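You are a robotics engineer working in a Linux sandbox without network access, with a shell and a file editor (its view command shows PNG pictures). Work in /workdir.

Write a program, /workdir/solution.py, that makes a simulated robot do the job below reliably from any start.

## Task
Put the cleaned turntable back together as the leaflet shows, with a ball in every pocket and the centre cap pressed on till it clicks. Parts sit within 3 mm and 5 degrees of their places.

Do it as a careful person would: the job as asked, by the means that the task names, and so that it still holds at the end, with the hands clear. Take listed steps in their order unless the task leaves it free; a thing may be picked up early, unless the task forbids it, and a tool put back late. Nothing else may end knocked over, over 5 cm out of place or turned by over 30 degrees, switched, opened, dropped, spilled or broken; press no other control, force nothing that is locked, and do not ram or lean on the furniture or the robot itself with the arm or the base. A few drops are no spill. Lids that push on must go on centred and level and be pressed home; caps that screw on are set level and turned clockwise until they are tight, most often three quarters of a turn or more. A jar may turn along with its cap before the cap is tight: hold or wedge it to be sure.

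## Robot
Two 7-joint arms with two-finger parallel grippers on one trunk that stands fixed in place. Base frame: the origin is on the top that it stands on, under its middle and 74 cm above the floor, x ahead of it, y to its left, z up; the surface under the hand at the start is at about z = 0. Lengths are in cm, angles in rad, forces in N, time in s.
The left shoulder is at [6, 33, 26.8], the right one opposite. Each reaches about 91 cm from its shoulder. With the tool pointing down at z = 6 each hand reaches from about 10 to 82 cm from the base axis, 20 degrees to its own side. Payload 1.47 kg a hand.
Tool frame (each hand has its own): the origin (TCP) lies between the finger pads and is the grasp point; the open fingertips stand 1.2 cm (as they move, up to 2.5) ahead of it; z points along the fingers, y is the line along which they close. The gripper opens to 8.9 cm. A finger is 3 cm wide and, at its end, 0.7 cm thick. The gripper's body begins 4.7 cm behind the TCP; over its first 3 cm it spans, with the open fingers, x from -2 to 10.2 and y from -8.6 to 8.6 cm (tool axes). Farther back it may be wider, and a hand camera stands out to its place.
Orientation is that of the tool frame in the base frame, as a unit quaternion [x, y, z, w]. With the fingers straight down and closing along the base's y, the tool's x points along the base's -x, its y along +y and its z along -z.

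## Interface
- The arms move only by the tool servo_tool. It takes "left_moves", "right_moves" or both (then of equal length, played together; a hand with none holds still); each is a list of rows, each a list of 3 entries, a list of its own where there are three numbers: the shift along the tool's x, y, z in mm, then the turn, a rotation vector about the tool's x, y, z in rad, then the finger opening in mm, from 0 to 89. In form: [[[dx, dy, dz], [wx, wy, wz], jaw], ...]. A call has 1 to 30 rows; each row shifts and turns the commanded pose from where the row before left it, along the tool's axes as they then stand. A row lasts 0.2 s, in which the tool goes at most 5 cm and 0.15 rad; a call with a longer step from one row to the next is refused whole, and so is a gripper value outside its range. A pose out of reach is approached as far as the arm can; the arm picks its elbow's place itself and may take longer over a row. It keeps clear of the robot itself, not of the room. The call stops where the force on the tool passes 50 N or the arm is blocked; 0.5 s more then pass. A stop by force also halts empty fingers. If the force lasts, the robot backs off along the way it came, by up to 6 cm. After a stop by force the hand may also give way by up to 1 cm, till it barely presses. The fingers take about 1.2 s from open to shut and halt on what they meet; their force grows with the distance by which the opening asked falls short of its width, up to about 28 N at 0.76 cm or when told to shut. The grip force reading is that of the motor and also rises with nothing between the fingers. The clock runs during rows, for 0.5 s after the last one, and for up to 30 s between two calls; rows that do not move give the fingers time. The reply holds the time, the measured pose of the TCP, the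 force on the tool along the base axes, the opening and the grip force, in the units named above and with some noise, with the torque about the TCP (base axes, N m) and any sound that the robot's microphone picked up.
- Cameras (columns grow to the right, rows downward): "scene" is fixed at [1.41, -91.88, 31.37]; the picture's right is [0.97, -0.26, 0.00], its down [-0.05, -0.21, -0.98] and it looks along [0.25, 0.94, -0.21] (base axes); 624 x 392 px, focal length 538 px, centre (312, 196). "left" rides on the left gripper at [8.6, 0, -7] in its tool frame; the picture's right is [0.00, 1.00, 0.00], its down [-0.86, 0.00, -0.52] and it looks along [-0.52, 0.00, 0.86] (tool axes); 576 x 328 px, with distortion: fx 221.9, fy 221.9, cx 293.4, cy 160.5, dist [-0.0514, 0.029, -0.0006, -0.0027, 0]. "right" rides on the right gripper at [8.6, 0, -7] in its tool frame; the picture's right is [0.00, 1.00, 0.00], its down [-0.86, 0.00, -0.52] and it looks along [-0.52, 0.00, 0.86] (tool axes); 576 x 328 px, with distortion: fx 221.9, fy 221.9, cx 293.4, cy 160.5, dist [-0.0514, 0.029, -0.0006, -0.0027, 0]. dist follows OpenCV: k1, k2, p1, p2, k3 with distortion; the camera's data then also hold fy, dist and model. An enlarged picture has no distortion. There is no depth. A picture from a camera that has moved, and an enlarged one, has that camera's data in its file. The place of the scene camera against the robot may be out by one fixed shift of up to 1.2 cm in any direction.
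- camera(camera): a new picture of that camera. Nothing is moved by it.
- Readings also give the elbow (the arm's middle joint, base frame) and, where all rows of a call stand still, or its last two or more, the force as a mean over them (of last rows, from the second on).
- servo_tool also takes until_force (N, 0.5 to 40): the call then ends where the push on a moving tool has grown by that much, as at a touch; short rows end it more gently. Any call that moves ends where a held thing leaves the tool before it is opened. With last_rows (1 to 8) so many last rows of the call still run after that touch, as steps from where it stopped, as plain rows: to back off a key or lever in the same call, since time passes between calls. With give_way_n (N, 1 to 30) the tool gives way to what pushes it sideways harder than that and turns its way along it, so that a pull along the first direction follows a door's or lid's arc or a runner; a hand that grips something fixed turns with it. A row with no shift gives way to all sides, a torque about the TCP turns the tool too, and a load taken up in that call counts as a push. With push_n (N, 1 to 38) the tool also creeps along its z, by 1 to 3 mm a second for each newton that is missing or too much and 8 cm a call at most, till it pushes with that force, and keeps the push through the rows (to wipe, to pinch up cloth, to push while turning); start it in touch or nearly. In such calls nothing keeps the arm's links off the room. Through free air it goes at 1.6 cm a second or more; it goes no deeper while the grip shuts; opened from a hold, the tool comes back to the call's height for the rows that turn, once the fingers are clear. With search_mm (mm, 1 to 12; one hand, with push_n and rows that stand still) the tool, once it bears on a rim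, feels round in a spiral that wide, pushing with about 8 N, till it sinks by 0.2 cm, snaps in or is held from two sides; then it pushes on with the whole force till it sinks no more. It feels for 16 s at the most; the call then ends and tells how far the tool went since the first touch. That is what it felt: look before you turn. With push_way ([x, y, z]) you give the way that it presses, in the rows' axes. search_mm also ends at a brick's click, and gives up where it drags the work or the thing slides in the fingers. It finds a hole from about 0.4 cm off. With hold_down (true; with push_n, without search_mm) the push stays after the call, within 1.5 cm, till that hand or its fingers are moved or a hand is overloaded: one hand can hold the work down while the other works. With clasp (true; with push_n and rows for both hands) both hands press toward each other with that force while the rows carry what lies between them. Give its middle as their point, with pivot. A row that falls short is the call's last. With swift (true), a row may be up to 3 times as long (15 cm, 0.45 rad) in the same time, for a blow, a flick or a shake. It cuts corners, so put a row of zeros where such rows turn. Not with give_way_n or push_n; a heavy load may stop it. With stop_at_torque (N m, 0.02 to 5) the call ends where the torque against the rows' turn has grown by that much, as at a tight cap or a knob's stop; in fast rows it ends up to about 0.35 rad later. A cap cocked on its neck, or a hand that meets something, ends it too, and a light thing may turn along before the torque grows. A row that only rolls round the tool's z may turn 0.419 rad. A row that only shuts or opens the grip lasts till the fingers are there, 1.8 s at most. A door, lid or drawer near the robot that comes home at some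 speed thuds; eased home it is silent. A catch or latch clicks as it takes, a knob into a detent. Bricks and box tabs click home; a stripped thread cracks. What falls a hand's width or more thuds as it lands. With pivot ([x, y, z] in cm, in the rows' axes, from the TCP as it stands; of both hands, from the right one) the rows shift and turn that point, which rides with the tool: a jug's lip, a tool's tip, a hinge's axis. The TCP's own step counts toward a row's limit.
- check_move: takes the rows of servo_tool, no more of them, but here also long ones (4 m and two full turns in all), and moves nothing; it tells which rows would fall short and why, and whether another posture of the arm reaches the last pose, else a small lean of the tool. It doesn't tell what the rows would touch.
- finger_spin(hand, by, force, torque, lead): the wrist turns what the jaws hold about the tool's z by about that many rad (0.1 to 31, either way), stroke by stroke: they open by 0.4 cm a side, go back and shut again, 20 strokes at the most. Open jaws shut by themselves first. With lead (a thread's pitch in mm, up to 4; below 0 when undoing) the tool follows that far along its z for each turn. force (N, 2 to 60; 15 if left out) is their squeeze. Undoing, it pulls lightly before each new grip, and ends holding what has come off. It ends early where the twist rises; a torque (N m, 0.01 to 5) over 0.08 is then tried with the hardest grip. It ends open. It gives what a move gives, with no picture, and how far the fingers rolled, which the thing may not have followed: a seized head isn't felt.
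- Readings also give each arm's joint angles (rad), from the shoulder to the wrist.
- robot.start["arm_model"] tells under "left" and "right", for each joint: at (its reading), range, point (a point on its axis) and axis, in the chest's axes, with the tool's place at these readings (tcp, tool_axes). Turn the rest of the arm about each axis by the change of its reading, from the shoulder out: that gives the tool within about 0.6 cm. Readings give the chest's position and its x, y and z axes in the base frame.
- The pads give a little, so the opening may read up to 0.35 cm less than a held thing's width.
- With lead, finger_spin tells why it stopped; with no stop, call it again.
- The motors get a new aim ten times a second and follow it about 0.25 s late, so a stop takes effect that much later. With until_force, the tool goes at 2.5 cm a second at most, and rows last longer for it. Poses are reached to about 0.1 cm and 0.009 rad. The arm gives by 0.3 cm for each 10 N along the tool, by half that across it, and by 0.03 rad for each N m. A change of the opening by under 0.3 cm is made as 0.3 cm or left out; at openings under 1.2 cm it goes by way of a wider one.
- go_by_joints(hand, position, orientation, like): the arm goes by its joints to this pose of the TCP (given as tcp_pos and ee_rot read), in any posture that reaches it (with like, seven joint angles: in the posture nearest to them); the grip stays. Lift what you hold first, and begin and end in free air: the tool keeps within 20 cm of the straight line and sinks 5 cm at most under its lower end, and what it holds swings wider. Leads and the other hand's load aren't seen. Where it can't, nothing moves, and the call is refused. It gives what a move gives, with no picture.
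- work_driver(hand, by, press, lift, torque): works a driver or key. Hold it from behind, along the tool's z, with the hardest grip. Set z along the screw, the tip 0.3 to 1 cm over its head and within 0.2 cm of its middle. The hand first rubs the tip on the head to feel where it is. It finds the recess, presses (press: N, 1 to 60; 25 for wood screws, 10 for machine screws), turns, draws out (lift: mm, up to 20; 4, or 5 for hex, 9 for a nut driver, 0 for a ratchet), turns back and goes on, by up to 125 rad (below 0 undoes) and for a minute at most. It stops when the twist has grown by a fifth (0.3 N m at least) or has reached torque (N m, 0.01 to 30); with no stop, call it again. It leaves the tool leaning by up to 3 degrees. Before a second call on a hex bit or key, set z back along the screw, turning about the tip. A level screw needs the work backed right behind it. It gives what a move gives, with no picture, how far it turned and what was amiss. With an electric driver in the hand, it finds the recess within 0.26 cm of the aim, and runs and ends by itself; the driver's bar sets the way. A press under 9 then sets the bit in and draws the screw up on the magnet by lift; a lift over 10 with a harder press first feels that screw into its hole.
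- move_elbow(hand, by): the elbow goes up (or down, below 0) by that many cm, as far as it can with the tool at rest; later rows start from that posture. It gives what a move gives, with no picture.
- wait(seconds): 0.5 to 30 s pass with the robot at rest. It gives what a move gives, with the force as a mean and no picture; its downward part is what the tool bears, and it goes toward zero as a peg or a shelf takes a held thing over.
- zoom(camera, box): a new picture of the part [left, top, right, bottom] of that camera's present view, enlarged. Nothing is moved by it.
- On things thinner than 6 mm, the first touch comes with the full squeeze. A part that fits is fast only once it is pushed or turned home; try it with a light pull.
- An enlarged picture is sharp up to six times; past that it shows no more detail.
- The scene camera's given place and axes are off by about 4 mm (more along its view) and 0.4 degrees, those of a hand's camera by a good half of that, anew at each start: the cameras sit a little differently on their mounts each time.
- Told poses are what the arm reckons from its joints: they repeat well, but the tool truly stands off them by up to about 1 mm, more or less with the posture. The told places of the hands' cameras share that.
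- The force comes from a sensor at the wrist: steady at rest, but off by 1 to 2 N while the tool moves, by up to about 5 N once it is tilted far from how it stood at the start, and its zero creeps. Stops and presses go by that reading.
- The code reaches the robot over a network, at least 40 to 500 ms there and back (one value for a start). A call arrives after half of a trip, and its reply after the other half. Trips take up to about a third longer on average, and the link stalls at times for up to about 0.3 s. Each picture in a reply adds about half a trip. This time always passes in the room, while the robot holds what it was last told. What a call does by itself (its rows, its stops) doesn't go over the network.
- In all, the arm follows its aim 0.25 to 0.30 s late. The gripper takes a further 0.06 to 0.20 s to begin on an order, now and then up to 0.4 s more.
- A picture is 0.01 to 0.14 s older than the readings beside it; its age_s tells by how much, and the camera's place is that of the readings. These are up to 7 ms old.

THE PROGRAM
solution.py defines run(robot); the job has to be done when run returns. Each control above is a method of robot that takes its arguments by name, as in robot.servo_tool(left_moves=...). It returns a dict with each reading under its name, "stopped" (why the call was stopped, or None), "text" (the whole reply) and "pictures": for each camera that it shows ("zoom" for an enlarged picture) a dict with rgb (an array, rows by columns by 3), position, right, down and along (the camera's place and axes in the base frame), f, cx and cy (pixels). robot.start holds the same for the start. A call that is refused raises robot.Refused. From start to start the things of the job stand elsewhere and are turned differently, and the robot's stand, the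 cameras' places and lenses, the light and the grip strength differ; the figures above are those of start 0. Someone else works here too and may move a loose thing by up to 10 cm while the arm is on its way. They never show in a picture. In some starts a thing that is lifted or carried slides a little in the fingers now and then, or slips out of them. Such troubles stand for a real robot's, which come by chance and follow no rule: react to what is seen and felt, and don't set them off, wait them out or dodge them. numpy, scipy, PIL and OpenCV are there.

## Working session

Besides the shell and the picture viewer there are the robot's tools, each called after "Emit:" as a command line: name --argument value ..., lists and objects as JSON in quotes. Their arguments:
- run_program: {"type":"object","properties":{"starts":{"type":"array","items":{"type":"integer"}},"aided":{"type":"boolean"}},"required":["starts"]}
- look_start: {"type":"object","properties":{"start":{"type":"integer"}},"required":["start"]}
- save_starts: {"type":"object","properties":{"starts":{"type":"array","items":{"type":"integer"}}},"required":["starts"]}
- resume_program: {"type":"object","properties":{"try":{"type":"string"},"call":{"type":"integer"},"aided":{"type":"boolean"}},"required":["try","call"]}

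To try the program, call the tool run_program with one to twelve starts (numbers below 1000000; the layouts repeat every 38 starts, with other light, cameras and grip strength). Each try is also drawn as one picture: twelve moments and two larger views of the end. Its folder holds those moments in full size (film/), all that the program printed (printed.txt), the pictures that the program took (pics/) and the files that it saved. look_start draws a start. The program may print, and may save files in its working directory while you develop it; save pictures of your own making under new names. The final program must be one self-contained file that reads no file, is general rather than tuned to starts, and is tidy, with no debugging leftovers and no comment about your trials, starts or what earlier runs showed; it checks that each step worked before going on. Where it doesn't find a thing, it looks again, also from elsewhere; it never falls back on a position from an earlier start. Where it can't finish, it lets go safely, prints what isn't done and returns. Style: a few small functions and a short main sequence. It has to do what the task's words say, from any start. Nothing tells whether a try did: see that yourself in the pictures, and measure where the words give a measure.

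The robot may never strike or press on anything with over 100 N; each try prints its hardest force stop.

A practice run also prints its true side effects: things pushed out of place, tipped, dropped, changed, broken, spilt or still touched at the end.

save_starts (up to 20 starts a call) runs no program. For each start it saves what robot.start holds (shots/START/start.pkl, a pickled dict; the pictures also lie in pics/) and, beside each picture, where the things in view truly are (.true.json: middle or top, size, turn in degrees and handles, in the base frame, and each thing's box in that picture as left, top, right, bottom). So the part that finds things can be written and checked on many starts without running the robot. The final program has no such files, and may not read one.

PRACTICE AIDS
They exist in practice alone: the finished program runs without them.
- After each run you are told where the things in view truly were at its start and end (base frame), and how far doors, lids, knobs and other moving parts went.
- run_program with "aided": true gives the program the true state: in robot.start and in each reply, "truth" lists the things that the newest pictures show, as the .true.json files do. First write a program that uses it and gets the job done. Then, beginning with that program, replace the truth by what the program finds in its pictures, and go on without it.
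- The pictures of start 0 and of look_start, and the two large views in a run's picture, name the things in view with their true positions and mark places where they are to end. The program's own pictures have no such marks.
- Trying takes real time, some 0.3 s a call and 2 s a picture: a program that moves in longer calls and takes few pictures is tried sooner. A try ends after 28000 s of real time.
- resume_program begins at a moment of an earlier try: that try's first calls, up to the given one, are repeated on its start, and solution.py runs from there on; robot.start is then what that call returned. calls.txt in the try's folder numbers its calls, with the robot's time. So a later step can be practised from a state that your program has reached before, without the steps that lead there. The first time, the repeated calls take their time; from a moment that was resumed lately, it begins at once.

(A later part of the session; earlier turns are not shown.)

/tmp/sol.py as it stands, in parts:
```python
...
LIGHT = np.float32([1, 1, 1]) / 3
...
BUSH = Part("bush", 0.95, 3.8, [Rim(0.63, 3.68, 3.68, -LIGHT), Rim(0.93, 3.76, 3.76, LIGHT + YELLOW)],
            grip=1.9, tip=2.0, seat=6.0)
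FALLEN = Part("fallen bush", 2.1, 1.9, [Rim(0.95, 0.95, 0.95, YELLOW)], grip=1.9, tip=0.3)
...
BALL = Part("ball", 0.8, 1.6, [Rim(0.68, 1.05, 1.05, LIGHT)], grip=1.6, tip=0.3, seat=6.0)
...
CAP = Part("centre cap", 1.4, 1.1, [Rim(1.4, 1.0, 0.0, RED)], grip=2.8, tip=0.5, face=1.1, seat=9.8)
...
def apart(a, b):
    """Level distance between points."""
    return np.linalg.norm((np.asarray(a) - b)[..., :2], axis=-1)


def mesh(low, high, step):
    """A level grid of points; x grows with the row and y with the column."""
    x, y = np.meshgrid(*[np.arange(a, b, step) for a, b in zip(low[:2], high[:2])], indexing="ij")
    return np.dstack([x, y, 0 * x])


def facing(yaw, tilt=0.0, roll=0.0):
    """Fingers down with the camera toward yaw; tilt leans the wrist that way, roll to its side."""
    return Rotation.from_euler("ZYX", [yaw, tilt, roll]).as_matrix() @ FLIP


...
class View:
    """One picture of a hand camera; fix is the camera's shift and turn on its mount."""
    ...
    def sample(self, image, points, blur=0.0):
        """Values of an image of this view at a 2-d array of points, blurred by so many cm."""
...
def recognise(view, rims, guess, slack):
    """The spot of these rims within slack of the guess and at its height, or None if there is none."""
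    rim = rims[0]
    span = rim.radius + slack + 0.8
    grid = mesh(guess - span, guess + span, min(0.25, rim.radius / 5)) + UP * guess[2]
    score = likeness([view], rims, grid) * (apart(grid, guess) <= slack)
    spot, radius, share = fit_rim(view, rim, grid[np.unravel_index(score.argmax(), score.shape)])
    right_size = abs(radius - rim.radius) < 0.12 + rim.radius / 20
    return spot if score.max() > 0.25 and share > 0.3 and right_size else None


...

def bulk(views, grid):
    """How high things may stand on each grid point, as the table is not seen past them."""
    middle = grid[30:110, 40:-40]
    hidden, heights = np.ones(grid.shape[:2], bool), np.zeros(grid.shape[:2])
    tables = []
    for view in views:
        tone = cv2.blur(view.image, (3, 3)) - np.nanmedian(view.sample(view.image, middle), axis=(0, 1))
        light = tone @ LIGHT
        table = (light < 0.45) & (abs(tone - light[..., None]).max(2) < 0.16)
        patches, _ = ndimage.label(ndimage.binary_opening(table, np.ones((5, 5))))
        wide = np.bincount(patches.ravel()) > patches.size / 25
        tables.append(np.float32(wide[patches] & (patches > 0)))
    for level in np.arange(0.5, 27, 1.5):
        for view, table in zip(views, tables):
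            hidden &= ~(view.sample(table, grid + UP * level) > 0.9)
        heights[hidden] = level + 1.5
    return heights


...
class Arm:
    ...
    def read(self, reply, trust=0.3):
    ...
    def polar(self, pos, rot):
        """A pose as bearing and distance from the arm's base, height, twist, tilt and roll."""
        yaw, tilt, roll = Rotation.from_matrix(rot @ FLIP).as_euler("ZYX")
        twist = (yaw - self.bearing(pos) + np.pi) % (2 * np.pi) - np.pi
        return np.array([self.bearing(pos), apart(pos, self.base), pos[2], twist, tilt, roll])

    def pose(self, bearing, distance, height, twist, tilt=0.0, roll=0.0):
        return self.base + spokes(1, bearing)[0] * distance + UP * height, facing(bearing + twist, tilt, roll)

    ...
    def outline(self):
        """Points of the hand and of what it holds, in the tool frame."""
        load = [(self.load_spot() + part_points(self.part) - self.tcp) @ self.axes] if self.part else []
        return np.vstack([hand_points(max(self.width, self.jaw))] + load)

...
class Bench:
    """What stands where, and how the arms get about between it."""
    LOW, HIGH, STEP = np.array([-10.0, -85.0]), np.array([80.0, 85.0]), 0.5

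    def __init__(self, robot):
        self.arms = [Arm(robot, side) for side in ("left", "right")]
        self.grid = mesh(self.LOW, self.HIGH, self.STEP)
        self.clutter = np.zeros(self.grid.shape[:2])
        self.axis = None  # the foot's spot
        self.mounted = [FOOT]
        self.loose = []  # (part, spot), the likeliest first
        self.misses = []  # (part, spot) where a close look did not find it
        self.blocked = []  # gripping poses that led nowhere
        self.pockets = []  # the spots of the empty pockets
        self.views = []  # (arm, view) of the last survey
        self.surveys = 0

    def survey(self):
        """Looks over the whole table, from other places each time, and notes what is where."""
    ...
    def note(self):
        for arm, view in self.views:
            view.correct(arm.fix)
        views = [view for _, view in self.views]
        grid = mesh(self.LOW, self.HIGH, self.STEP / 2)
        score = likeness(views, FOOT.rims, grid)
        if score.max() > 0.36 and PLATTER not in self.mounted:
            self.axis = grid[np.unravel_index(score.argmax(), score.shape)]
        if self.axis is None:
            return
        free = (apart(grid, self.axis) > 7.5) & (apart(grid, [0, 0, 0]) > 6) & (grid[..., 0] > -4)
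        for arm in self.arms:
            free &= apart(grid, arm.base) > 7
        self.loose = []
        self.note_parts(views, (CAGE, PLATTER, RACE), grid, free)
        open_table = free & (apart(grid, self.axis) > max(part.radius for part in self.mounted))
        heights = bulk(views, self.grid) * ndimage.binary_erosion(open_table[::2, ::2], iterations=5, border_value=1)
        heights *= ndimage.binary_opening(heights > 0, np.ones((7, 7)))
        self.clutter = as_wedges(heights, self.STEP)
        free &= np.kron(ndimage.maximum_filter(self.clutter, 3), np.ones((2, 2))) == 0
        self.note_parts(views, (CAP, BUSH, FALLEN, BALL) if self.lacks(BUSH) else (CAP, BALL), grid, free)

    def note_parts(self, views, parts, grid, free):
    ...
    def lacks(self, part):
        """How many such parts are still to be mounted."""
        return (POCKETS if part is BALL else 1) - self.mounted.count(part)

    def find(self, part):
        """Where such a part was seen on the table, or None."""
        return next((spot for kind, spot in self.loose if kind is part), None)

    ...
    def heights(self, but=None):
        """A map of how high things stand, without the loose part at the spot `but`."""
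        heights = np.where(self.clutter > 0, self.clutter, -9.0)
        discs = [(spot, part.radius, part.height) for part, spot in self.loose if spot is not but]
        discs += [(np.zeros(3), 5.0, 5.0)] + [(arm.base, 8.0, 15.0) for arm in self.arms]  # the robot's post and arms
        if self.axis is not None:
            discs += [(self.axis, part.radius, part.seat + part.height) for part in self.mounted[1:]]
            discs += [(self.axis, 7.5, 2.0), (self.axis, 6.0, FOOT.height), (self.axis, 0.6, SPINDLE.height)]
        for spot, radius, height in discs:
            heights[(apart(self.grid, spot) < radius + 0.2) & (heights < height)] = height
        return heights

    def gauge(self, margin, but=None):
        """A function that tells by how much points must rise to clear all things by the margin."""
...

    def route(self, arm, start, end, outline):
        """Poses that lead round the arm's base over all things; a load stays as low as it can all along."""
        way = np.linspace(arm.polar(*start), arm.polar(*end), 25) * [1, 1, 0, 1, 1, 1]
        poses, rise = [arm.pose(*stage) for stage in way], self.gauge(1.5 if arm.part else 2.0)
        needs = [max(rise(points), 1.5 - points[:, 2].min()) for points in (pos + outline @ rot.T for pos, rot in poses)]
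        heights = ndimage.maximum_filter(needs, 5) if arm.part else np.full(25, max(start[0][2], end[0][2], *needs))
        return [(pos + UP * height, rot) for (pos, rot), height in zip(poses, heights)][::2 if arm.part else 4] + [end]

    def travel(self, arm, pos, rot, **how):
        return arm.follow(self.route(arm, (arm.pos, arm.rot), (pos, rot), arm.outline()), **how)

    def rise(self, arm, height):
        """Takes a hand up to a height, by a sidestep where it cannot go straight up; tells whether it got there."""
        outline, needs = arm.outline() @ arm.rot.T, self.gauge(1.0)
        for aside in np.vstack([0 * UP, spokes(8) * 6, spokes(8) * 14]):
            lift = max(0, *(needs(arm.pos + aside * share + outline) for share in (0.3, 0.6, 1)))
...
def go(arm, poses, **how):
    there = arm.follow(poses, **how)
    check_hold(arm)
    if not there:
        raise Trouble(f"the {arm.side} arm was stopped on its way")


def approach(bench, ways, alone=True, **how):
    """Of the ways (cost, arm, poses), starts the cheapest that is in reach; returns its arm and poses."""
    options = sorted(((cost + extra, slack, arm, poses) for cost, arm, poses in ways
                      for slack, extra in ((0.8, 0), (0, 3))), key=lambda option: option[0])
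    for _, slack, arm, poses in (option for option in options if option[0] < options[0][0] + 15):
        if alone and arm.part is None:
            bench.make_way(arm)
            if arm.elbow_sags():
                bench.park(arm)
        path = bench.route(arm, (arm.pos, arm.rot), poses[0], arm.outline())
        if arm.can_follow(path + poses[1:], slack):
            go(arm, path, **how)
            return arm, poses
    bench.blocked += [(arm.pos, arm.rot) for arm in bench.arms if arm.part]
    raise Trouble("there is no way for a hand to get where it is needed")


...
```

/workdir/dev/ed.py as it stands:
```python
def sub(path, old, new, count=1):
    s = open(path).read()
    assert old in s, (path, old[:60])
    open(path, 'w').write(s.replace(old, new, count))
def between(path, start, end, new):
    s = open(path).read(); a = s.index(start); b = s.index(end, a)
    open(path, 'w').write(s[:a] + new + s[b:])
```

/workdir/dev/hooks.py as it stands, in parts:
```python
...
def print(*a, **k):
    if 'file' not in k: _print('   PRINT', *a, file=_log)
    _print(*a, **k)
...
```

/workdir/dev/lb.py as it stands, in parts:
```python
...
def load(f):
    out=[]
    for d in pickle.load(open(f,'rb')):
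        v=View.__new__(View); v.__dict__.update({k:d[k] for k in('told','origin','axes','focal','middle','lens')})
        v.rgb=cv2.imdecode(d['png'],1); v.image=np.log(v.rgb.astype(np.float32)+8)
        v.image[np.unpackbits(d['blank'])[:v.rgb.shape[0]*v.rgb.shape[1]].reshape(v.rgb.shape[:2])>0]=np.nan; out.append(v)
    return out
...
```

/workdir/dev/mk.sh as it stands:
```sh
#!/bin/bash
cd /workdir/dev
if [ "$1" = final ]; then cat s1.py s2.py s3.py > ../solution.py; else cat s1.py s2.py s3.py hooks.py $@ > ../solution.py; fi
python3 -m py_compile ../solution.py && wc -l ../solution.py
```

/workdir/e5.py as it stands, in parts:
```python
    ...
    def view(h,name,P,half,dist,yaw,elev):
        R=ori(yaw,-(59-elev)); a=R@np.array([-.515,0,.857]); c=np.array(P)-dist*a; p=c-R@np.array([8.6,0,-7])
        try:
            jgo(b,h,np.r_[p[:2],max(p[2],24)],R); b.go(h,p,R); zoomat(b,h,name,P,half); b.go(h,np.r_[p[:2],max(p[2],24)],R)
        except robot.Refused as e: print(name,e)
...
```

```bash
cd /workdir/dev; python3 - <<'EOF'
import glob,re,numpy as np,collections
R=collections.defaultdict(list)
for f in glob.glob('/workdir/runs/0[23]*/log.txt'):
    if int(f.split('/')[3][:3])<25: continue
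    for l in open(f):
        m=re.match(r'\s+(SEE|MISS) (.*?) \[.*dr=(\S+) q=(\S+) s=(\S+) TRUE d=\[(.*?)\] z=(\S+) tilt=(\d+) z0 (\S+)',l)
        if m: R[m[2]+('@'+m[9] if m[2] in('platter','cage') and float(m[9]) in (0,6,7.9) else '')].append((m[1]=='SEE',float(m[3]),float(m[4]),float(m[5]),np.linalg.norm(np.array(m[6].split(),float)),f.split('/')[3]))
for k,v in R.items():
    a=np.array([x[:5] for x in v],float); g=a[a[:,4]<0.5]
    print(k,len(a),'good',len(g),'q min/5%',np.percentile(g[:,2],[0,5]).round(2),'s',np.percentile(g[:,3],[0,5]).round(2),'err50/95/max',np.percentile(g[:,4],[50,95,100]).round(2),'| bad/miss:',[(int(x[0]),x[1],x[2],x[3],round(x[4],1)) for x in v if not x[0] or x[4]>=0.5][:9])
EOF
grep -B8 "push<slide_on" ../runs/039_start103/log.txt | grep -E "SEE|HELD" | cut -c1-200
```

```text
foot 610 good 603 q min/5% [0.61 0.96] s [0.29 0.56] err50/95/max [0.21 0.42 0.5 ] | bad/miss: [(1, 0.068, 1.0, 0.73, np.float64(0.5)), (1, 0.115, 1.0, 0.69, np.float64(0.5)), (1, -0.038, 1.0, 0.73, np.float64(0.5)), (1, -0.131, 1.0, 0.59, np.float64(0.5)), (1, -0.13, 0.99, 0.5, np.float64(0.6)), (1, -0.09, 0.99, 0.56, np.float64(0.6)), (1, -0.058, 1.0, 0.71, np.float64(0.6))]
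bush 54 good 54 q min/5% [0.72 0.75] s [0.63 0.67] err50/95/max [0.11 0.21 0.37] | bad/miss: []
spindle 90 good 90 q min/5% [0.41 0.57] s [0.15 0.18] err50/95/max [0.11 0.25 0.34] | bad/miss: [(0, -0.115, 0.57, 0.18, np.float64(0.2)), (0, -0.108, 0.57, 0.18, np.float64(0.2)), (0, -0.079, 0.47, 0.19, np.float64(0.3)), (0, -0.11, 0.41, 0.18, np.float64(0.3)), (0, -0.11, 0.58, 0.19, np.float64(0.2)), (0, -0.059, 0.59, 0.15, np.float64(0.1)), (0, -0.116, 0.61, 0.17, np.float64(0.3))]
cage@0.0 60 good 59 q min/5% [0.47 0.63] s [0.32 0.36] err50/95/max [0.14 0.33 0.47] | bad/miss: [(0, -0.035, 0.32, 0.66, np.float64(4.0))]
cage@6.0 362 good 362 q min/5% [0.95 0.99] s [0.45 0.56] err50/95/max [0.12 0.29 0.44] | bad/miss: []
ball 279 good 279 q min/5% [0.28 0.46] s [0.36 0.45] err50/95/max [0.11 0.24 0.3 ] | bad/miss: [(0, 0.021, 0.28, 0.58, np.float64(0.1)), (0, 0.014, 0.28, 0.61, np.float64(0.1)), (0, 0.042, 0.37, 0.61, np.float64(0.2)), (0, 0.047, 0.29, 0.59, np.float64(0.1))]
top race 48 good 48 q min/5% [0.98 0.99] s [0.62 0.67] err50/95/max [0.12 0.24 0.27] | bad/miss: []
platter@0.0 43 good 43 q min/5% [0.84 0.93] s [0.73 0.73] err50/95/max [0.15 0.24 0.32] | bad/miss: []
platter 34 good 33 q min/5% [0.78 0.8 ] s [0.28 0.39] err50/95/max [0.17 0.3  0.35] | bad/miss: [(0, 0.437, 0.39, 0.48, np.float64(4.9))]
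centre cap 78 good 78 q min/5% [0.54 0.55] s [0.46 0.49] err50/95/max [0.12 0.25 0.33] | bad/miss: []
platter@7.9 34 good 34 q min/5% [0.73 0.75] s [0.29 0.36] err50/95/max [0.12 0.25 0.28] | bad/miss: []
   HELD centre cap true-est in tool axes [ 0.05 -0.   -0.04] tilt 3 lean -0.2
   SEE platter [33.77  6.79  7.9 ] off [ 0.12 -0.09] dr=-0.059 q=0.76 s=0.41 TRUE d=[-0.07  0.11] z=7.9 tilt=0 z0 7.9
```

```bash
cd /workdir/dev; cat > e3.py <<'EOF'
from ed import *
sub('s1.py', 'score.max() > 0.25 and share > 0.3 and right_size', 'score.max() > 0.25 and share > 0.2 + rim.radius / 25 and right_size')
sub('s2.py', '''        self.note_parts(views, (CAP, BUSH, FALLEN, BALL) if self.lacks(BUSH) else (CAP, BALL), grid, free)
''', '''        self.note_parts(views, (CAP, BUSH), grid, free)
        toppled = self.lacks(BUSH) and self.find(BUSH) is None
        self.note_parts(views, (FALLEN, BALL) if toppled else (BALL,), grid, free)
''')
between('s2.py', '    def route(self', '    def travel', '''    def route(self, arm, start, end, outline):
        """Poses that lead round the arm's base, over all things and no farther ahead than need be.

        A load stays as low as it can all along.
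        """
        way = np.linspace(arm.polar(*start), arm.polar(*end), 25) * [1, 1, 0, 1, 1, 1]
        places, rots = map(np.array, zip(*[arm.pose(*stage) for stage in way]))
        fronts = places[:, 0] + (rots[:, 0] @ outline.T).max(1)
        places[:, 0] -= np.maximum(0, fronts - max(self.AHEAD, fronts[0], fronts[-1]))
        rise, bodies = self.gauge(1.5 if arm.part else 2.0), places[:, None] + outline @ rots.transpose(0, 2, 1)
        needs = [max(rise(points), 1.5 - points[:, 2].min()) for points in bodies]
        places[:, 2] = ndimage.maximum_filter(needs, 5) if arm.part else max(start[0][2], end[0][2], *needs)
        return list(zip(places, rots))[::2 if arm.part else 4] + [end]

''')
sub('s2.py', '''np.array([80.0, 85.0]), 0.5
''', '''np.array([80.0, 85.0]), 0.5
    AHEAD = 52.0  # how far ahead a hand may swing on its way, as the table stands at a wall
''')
sub('s3.py', '''            go(arm, path, **how)
            return arm, poses
''', '''            bench.blocked.append(poses[-1])
            go(arm, path, **how)
            bench.blocked.pop()
            return arm, poses
''')
EOF
python3 e3.py; ./mk.sh; cat s1.py s2.py s3.py > /tmp/sol.py; cd /tmp; python3 - <<'EOF'
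import sol, pickle, numpy as np, types
st=pickle.load(open('/workdir/shots/28/start.pkl','rb'))
b=sol.Bench(types.SimpleNamespace(start=st)); b.axis=np.array([23.6,17,0.])
a=b.arms[0]; s=a.pose(1.5,42,34,0.); e=np.array([18.6,-24.1,9]), sol.facing(-1.3)
for p,r in b.route(a,s,e,a.outline()): print(p.round(1), (p+a.outline()@r.T)[:,0].max().round(1))
EOF
python3 /workdir/mont.py 2>/dev/null | head -3; sed -n 1,20p /workdir/mont.py
```

```text
1256 ../solution.py
[ 9.  74.9 34. ] 18.9
[29.3 71.2 34. ] 38.5
[42.3 57.8 34. ] 52.0
[41.7 36.7 34. ] 52.0
[41.8 12.3 34. ] 52.0
[41.6 -9.9 34. ] 49.9
[ 18.6 -24.1  34. ] 28.5
[ 18.6 -24.1   9. ] 28.5
import cv2,numpy as np,sys,os
# mont.py dir cols scale names...
d,cols,sc=sys.argv[1],int(sys.argv[2]),float(sys.argv[3]);names=sys.argv[4:]
T=[]
for n in names:
    f=os.path.join(d,n if n.endswith(('.png','.jpg')) else n+'.png'); im=cv2.imread(f)
    W,H=int(576*sc),int(328*sc)
    t=np.zeros((H,W,3),np.uint8)
    if im is not None:
        k=min(W/im.shape[1],H/im.shape[0]); im=cv2.resize(im,None,fx=k,fy=k,interpolation=cv2.INTER_AREA if k<1 else cv2.INTER_CUBIC)[:H,:W]
        if os.environ.get('G'): im=(255*(im/255.)**float(os.environ['G'])).astype(np.uint8)
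        t[:im.shape[0],:im.shape[1]]=im
    cv2.putText(t,os.path.basename(n),(4,14),0,.5,(0,255,0),1);T.append(t)
while len(T)%cols: T.append(T[0]*0)
cv2.imwrite(os.environ.get('O','/workdir/a.png'),np.vstack([np.hstack(T[i:i+cols]) for i in range(0,len(T),cols)]))
```

View /workdir/runs/039_start104/map1.jpg

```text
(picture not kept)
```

```bash
cd /workdir/dev; cat lb.py; cat > w1.py <<'EOF'
import sys,glob,pickle,re,numpy as np,cv2
sys.path.insert(0,'/tmp'); import sol
def load(f):
    out=[]
    for d in pickle.load(open(f,'rb')):
        v=sol.View.__new__(sol.View); v.told=d['told']; v.origin,v.axes,v.focal,v.middle,v.lens=d['origin'],d['axes'],d['focal'],d['middle'],d['lens']
        im=cv2.imdecode(d['png'],1).astype(np.float32); v.image=np.log(im+8); v.image[np.unpackbits(d['blank'])[:im.shape[0]*im.shape[1]].reshape(im.shape[:2])>0]=np.nan; out.append(v)
    return out
if __name__=='__main__':
    grid=sol.mesh(np.array([-10.,-85]),np.array([80.,85]),0.5); ims=[]
    for f in sorted(glob.glob('/workdir/runs/0[23]9*/survey*.pkl')):
        fx=float(re.search(r'SURVEY \[ *(\S+)',open(f.rsplit('/',1)[0]+'/log.txt').read())[1])
        h=sol.bulk(load(f),grid)
        hid=h>0
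        first=len(hid)-np.minimum.accumulate(hid[::-1],0).sum(0)
        x=-10+first*0.5
        print(f.split('/')[3][4:],f[-5],fx,np.percentile(x[50:-50],[35,50,65])-fx,end=' | ')
        ims.append(cv2.resize((h*9).astype(np.uint8)[::-1,::-1],None,fx=.6,fy=.6,interpolation=cv2.INTER_AREA))
    while len(ims)%6: ims.append(ims[0]*0)
    cv2.imwrite('/workdir/a.png',np.vstack([np.hstack([np.pad(i,2,constant_values=128) for i in ims[k:k+6]]) for k in range(0,min(len(ims),48),6)]))
EOF
python3 w1.py 2>&1 | tail -3
```

```text
import pickle,glob,numpy as np,cv2,warnings
warnings.simplefilter('ignore')
exec(open('/workdir/dev/s1.py').read())
def load(f):
    out=[]
    for d in pickle.load(open(f,'rb')):
        v=View.__new__(View); v.__dict__.update({k:d[k] for k in('told','origin','axes','focal','middle','lens')})
        v.rgb=cv2.imdecode(d['png'],1); v.image=np.log(v.rgb.astype(np.float32)+8)
        v.image[np.unpackbits(d['blank'])[:v.rgb.shape[0]*v.rgb.shape[1]].reshape(v.rgb.shape[:2])>0]=np.nan; out.append(v)
    return out
CASES=[('029_start42/survey2',(36.3,2.0)),('029_start42/survey3',(36.3,2.0)),('029_start42/survey4',(36.3,2.0)),('030_start58/survey2',(20.9,-14.7)),('031_start59/survey2',(18.9,3.1)),('031_start62/survey2',(26.4,-5.7)),('031_start65/survey2',(-2.6,-9.1)),('031_start70/survey2',(35.2,3.0))]
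if __name__=='__main__':
    rows=[]
    for f,c in CASES[:1]+CASES[3:]:
        V=load(f'/workdir/runs/{f}.pkl'); g=mesh(np.array(c)-5,np.array(c)+5,1/14)[:140,:140]+UP
        rows.append(np.hstack([np.nan_to_num(np.exp(v.sample(v.image,g))-8)[...,::-1]*1.5 for v in V]))
    cv2.imwrite('/workdir/a.png',np.clip(np.vstack(rows),0,255))
start39 1 33.75 [42.75 43.25 43.75] | start41 1 33.5 [44.  45.  46.5] | start41 2 33.5 [42.5 43.  43.5] | start42 1 33.75 [44.25 44.75 46.25] | start42 2 33.75 [42.75  43.25  44.425] | start42 3 33.75 [44.25 46.25 46.25] | start42 4 33.75 [43.75 44.25 46.25] | start42 5 33.75 [44.25 44.75 46.25] | start42 6 33.75 [42.75 43.25 44.75] | start44 1 33.5 [42.5 42.5 43. ] | start44 2 33.5 [42.  42.  42.5] | start46 1 33.5 [42.  42.5 42.5] | start48 1 33.5 [42.  42.  42.5] | start49 1 28.75 [42.75 43.25 44.25] | start49 2 28.75 [41.75 42.75 44.75] | start50 1 33.25 [45.25 46.75 46.75] | start51 1 33.75 [43.25 43.75 46.25] | start53 1 33.75 [42.75 43.75 44.75] | start53 2 33.75 [42.075 42.75  43.75 ] | start54 1 33.25 [43.75 44.75 44.75] | start56 1 33.75 [43.75 44.75 45.75] | start100 1 23.5 [42.5 43.  43.5] | start101 1 33.5 [43.  44.  46.5] | start102 1 33.5 [44.  44.5 46.5] | start103 1 33.5 [43.5 44.  44.5] | start104 1 23.5 [44.  56.5 56.5] | start104 0 23.5 [43.5 48.  51.5] | start104 2 23.5 [43.5   49.5   52.675] | start104 3 23.5 [48.  56.  56.5] | start104 4 23.5 [43.  51.  56.5] | start104 5 23.5 [43.5  46.75 56.5 ] | start104 6 23.5 [43.5   49.5   52.675] | start104 7 23.5 [47.5 56.  56.5] | start104 8 23.5 [43.5  51.25 56.5 ] | start104 9 23.5 [43.5 51.5 56.5] | start105 1 33.5 [43.  44.5 45. ] | start106 1 23.5 [42.  42.5 43. ] | start106 2 23.5 [42.  43.5 45. ] | start106 3 23.5 [43.  47.  56.5] | start110 1 33.5 [43.5 44.5 46.5] |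 start87 1 28.5 [42.  42.5 44. ] | start87 2 28.5 [42.5 43.5 45. ] | start96 1 33.5 [42.5 43.  43.5] | start96 2 33.5 [42.  42.5 42.5] | start97 1 28.5 [42.5 42.5 43.5] | start99 1 33.5 [44.  44.5 45. ] | 
```

View /workdir/a.png

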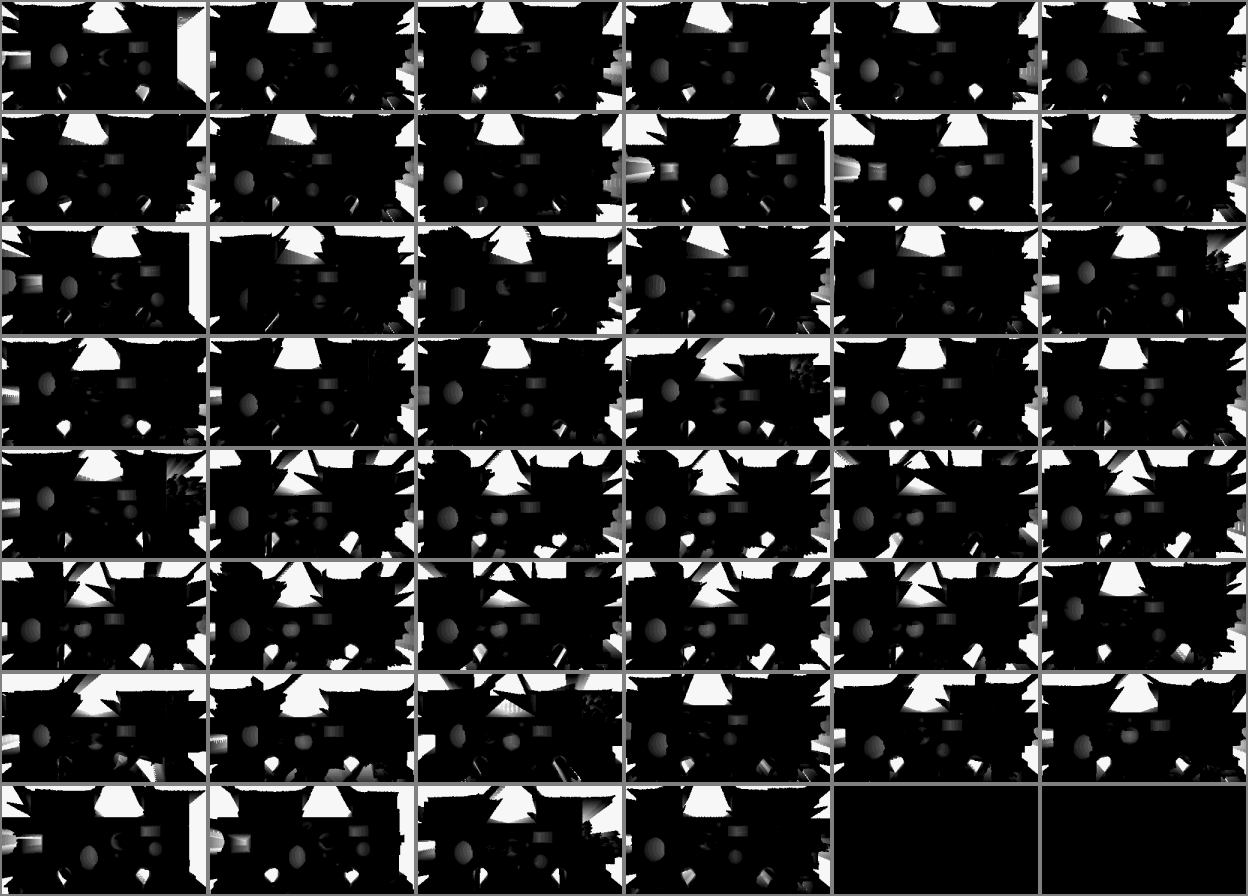

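```bash
cd /workdir/dev; cat > w2.py <<'EOF'
from w1 import *
import warnings; warnings.simplefilter('ignore')
from scipy import ndimage
grid=sol.mesh(np.array([-10.,-85]),np.array([80.,85]),0.5)
def wall(views,grid):
    steps=[np.diff(v.sample(v.image@sol.LIGHT,grid,0.3),axis=0) for v in views]
    return np.nanmedian(np.hstack(steps),axis=1)
for f in sorted(glob.glob('/workdir/runs/0[23][189]*/survey[12].pkl')):
    fx=float(re.search(r'SURVEY \[ *(\S+)',open(f.rsplit('/',1)[0]+'/log.txt').read())[1])
    s=np.nan_to_num(wall(load(f),grid)); k=s.argmax(); x=grid[k,0,0]
    print(f.split('/')[3][9:],round(x-fx,1),s[k].round(2),s[abs(grid[:-1,0,0]-x)>3].max().round(2),end=' | ')
EOF
python3 w2.py 2>&1 | tail -3
```

```text
28 40.8 0.16 0.01 | 28 40.8 0.23 0.02 | 39 40.8 0.22 0.04 | 41 40.5 0.2 0.03 | 41 40.5 0.25 0.02 | 42 40.8 0.21 0.02 | 42 40.2 0.24 0.02 | 44 41.0 0.24 0.04 | 44 41.0 0.21 0.02 | 46 41.0 0.23 0.03 | 48 41.0 0.25 0.03 | 49 40.8 0.16 0.02 | 49 40.2 0.25 0.03 | 50 40.8 0.21 0.02 | 51 40.8 0.16 0.02 | 53 40.2 0.22 0.03 | 53 40.2 0.29 0.02 | 54 40.8 0.23 0.03 | 56 40.8 0.26 0.02 | 59 40.8 0.17 0.03 | 59 40.8 0.26 0.02 | 61 40.8 0.21 0.03 | 61 40.2 0.21 0.02 | 62 40.5 0.15 0.02 | 62 40.5 0.24 0.03 | 63 40.5 0.2 0.02 | 63 40.5 0.28 0.02 | 64 40.5 0.23 0.03 | 64 40.5 0.28 0.02 | 65 40.8 0.19 0.04 | 65 40.2 0.26 0.02 | 67 40.5 0.21 0.02 | 67 40.5 0.25 0.02 | 68 40.8 0.16 0.01 | 68 40.8 0.22 0.02 | 69 41.0 0.22 0.02 | 69 40.5 0.23 0.02 | 70 41.0 0.16 0.02 | 70 40.5 0.24 0.03 | 72 40.8 0.25 0.03 | 72 40.8 0.27 0.02 | 41 40.5 0.24 0.02 | 41 40.5 0.26 0.02 | 49 40.8 0.16 0.02 | 49 40.2 0.24 0.02 | 100 41.0 0.14 0.01 | 101 40.5 0.16 0.03 | 102 40.5 0.24 0.02 | 103 41.0 0.21 0.04 | 104 41.0 0.17 0.01 | 104 41.0 0.21 0.02 | 105 41.0 0.23 0.02 | 106 41.0 0.15 0.01 |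 106 41.0 0.25 0.02 | 110 40.5 0.19 0.02 | 87 40.5 0.21 0.02 | 87 40.5 0.28 0.03 | 96 40.5 0.24 0.04 | 96 40.5 0.29 0.02 | 97 41.0 0.18 0.02 | 99 41.0 0.2 0.03 | 
```

```bash
cd /workdir/dev; cat > e4.py <<'EOF'
from ed import *
sub('s1.py', 'def bulk(views', '''def wall_line(views, grid):
    """How far ahead the wall stands: there the table ends in a long, straight edge."""
    steps = [np.diff(view.sample(view.image @ LIGHT, grid, 0.3), axis=0) for view in views]
    return grid[np.nanargmax(abs(np.nanmedian(np.hstack(steps), axis=1))), 0, 0]


def bulk(views''')
sub('s2.py', '''    AHEAD = 52.0  # how far ahead a hand may swing on its way, as the table stands at a wall
''', '')
sub('s2.py', '''        self.axis = None  # the foot's spot
''', '''        self.wall = np.inf  # how far ahead it stands
        self.axis = None  # the foot's spot
''')
sub('s2.py', '''        grid = mesh(self.LOW, self.HIGH, self.STEP / 2)
''', '''        self.wall = wall_line(views, self.grid[self.grid[:, 0, 0] > 50])
        grid = mesh(self.LOW, self.HIGH, self.STEP / 2)
''')
sub('s2.py', '''        free = (apart(grid, self.axis) > 7.5) & (apart(grid, [0, 0, 0]) > 6) & (grid[..., 0] > -4)
''', '''        free = (apart(grid, self.axis) > 7.5) & (apart(grid, [0, 0, 0]) > 6)
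        free &= (grid[..., 0] > -4) & (grid[..., 0] < self.wall)
''')
sub('s2.py', '''        heights = np.where(self.clutter > 0, self.clutter, -9.0)
''', '''        heights = np.select([self.grid[..., 0] >= self.wall, self.clutter > 0], [99.0, self.clutter], -9.0)
''')
sub('s2.py', 'max(self.AHEAD, fronts[0], fronts[-1])', 'max(self.wall - 6, fronts[0], fronts[-1])')
sub('s2.py', '''"""Poses that lead round the arm's base, over all things and no farther ahead than need be.

        A load stays as low as it can all along.
        """''', '''"""Poses that lead round the arm's base, over all things and short of the wall; a load stays low."""''')
EOF
python3 e4.py; ./mk.sh; cat s1.py s2.py s3.py > /tmp/sol.py; cat > w3.py <<'EOF'
from w1 import *
import types,warnings; warnings.simplefilter('ignore')
ims=[]
for f in sorted(glob.glob('/workdir/runs/039*/survey[12].pkl')):
    n=int(f.split('start')[1].split('/')[0]); st=pickle.load(open(f'/workdir/shots/{n%38}/start.pkl','rb'))
    b=sol.Bench(types.SimpleNamespace(start=st)); b.views=[(b.arms[0],v) for v in load(f)]; b.note()
    print(n,b.wall,len(b.loose),end=' | ')
    ims.append(cv2.applyColorMap(np.clip(np.maximum(b.heights(),-2)*8+16,0,255).astype(np.uint8),cv2.COLORMAP_JET)[::-1,::-1])
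while len(ims)%4: ims.append(ims[0]*0)
cv2.imwrite('/workdir/a.png',np.vstack([np.hstack([np.pad(i,((2,2),(2,2),(0,0)),constant_values=255) for i in ims[k:k+4]]) for k in range(0,len(ims),4)]))
EOF
python3 w3.py
```

```text
1261 ../solution.py
100 64.5 13 | 101 74.5 13 | 102 74.5 13 | 103 74.5 13 | 104 64.5 13 | 104 64.5 8 | 105 74.5 13 | 106 64.5 13 | 106 64.5 9 | 110 74.5 13 | 87 69.0 13 | 87 69.0 4 | 96 74.5 13 | 96 74.5 13 | 97 69.5 13 | 99 74.5 13 | 
```

View /workdir/a.png

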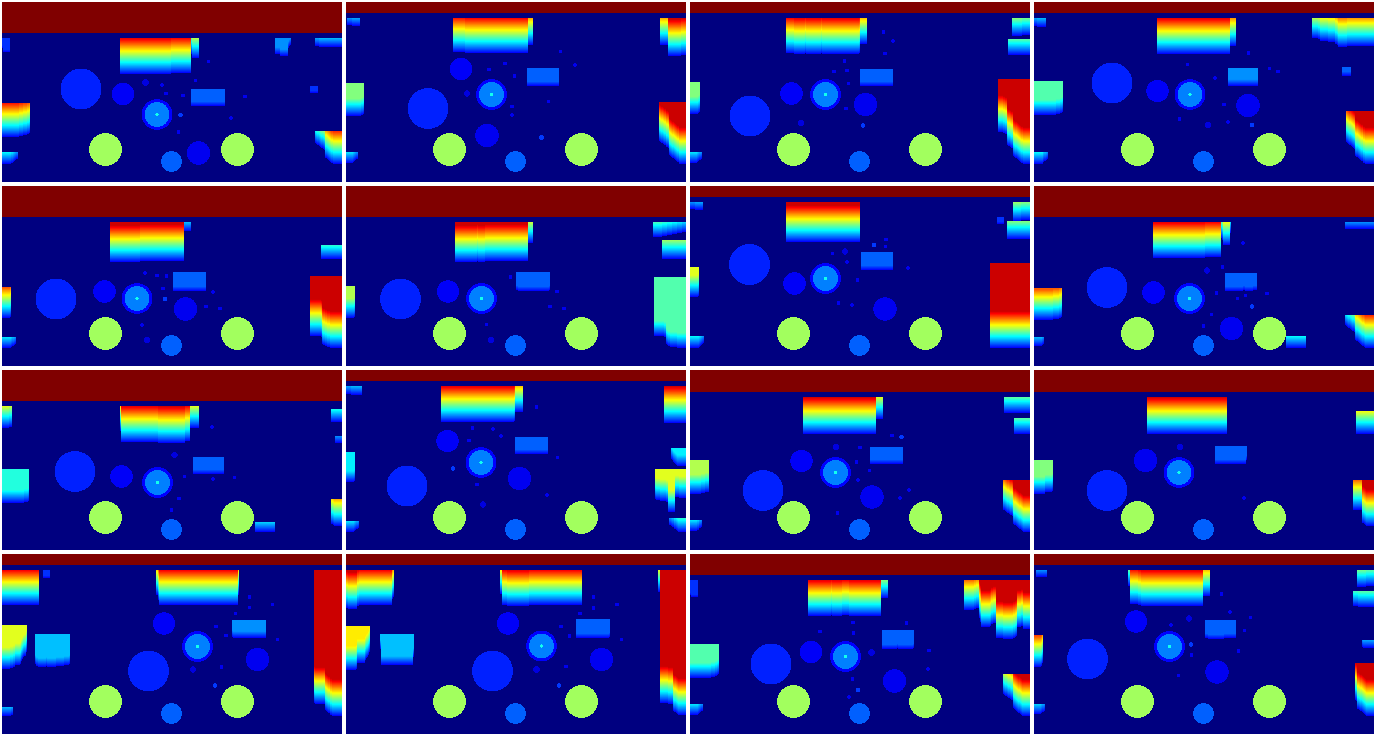

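```bash
cd /workdir/dev; sed -i 's/\[99.0, self.clutter\]/[30.0, self.clutter]/' s2.py; ./mk.sh
```

```text
1261 ../solution.py
```

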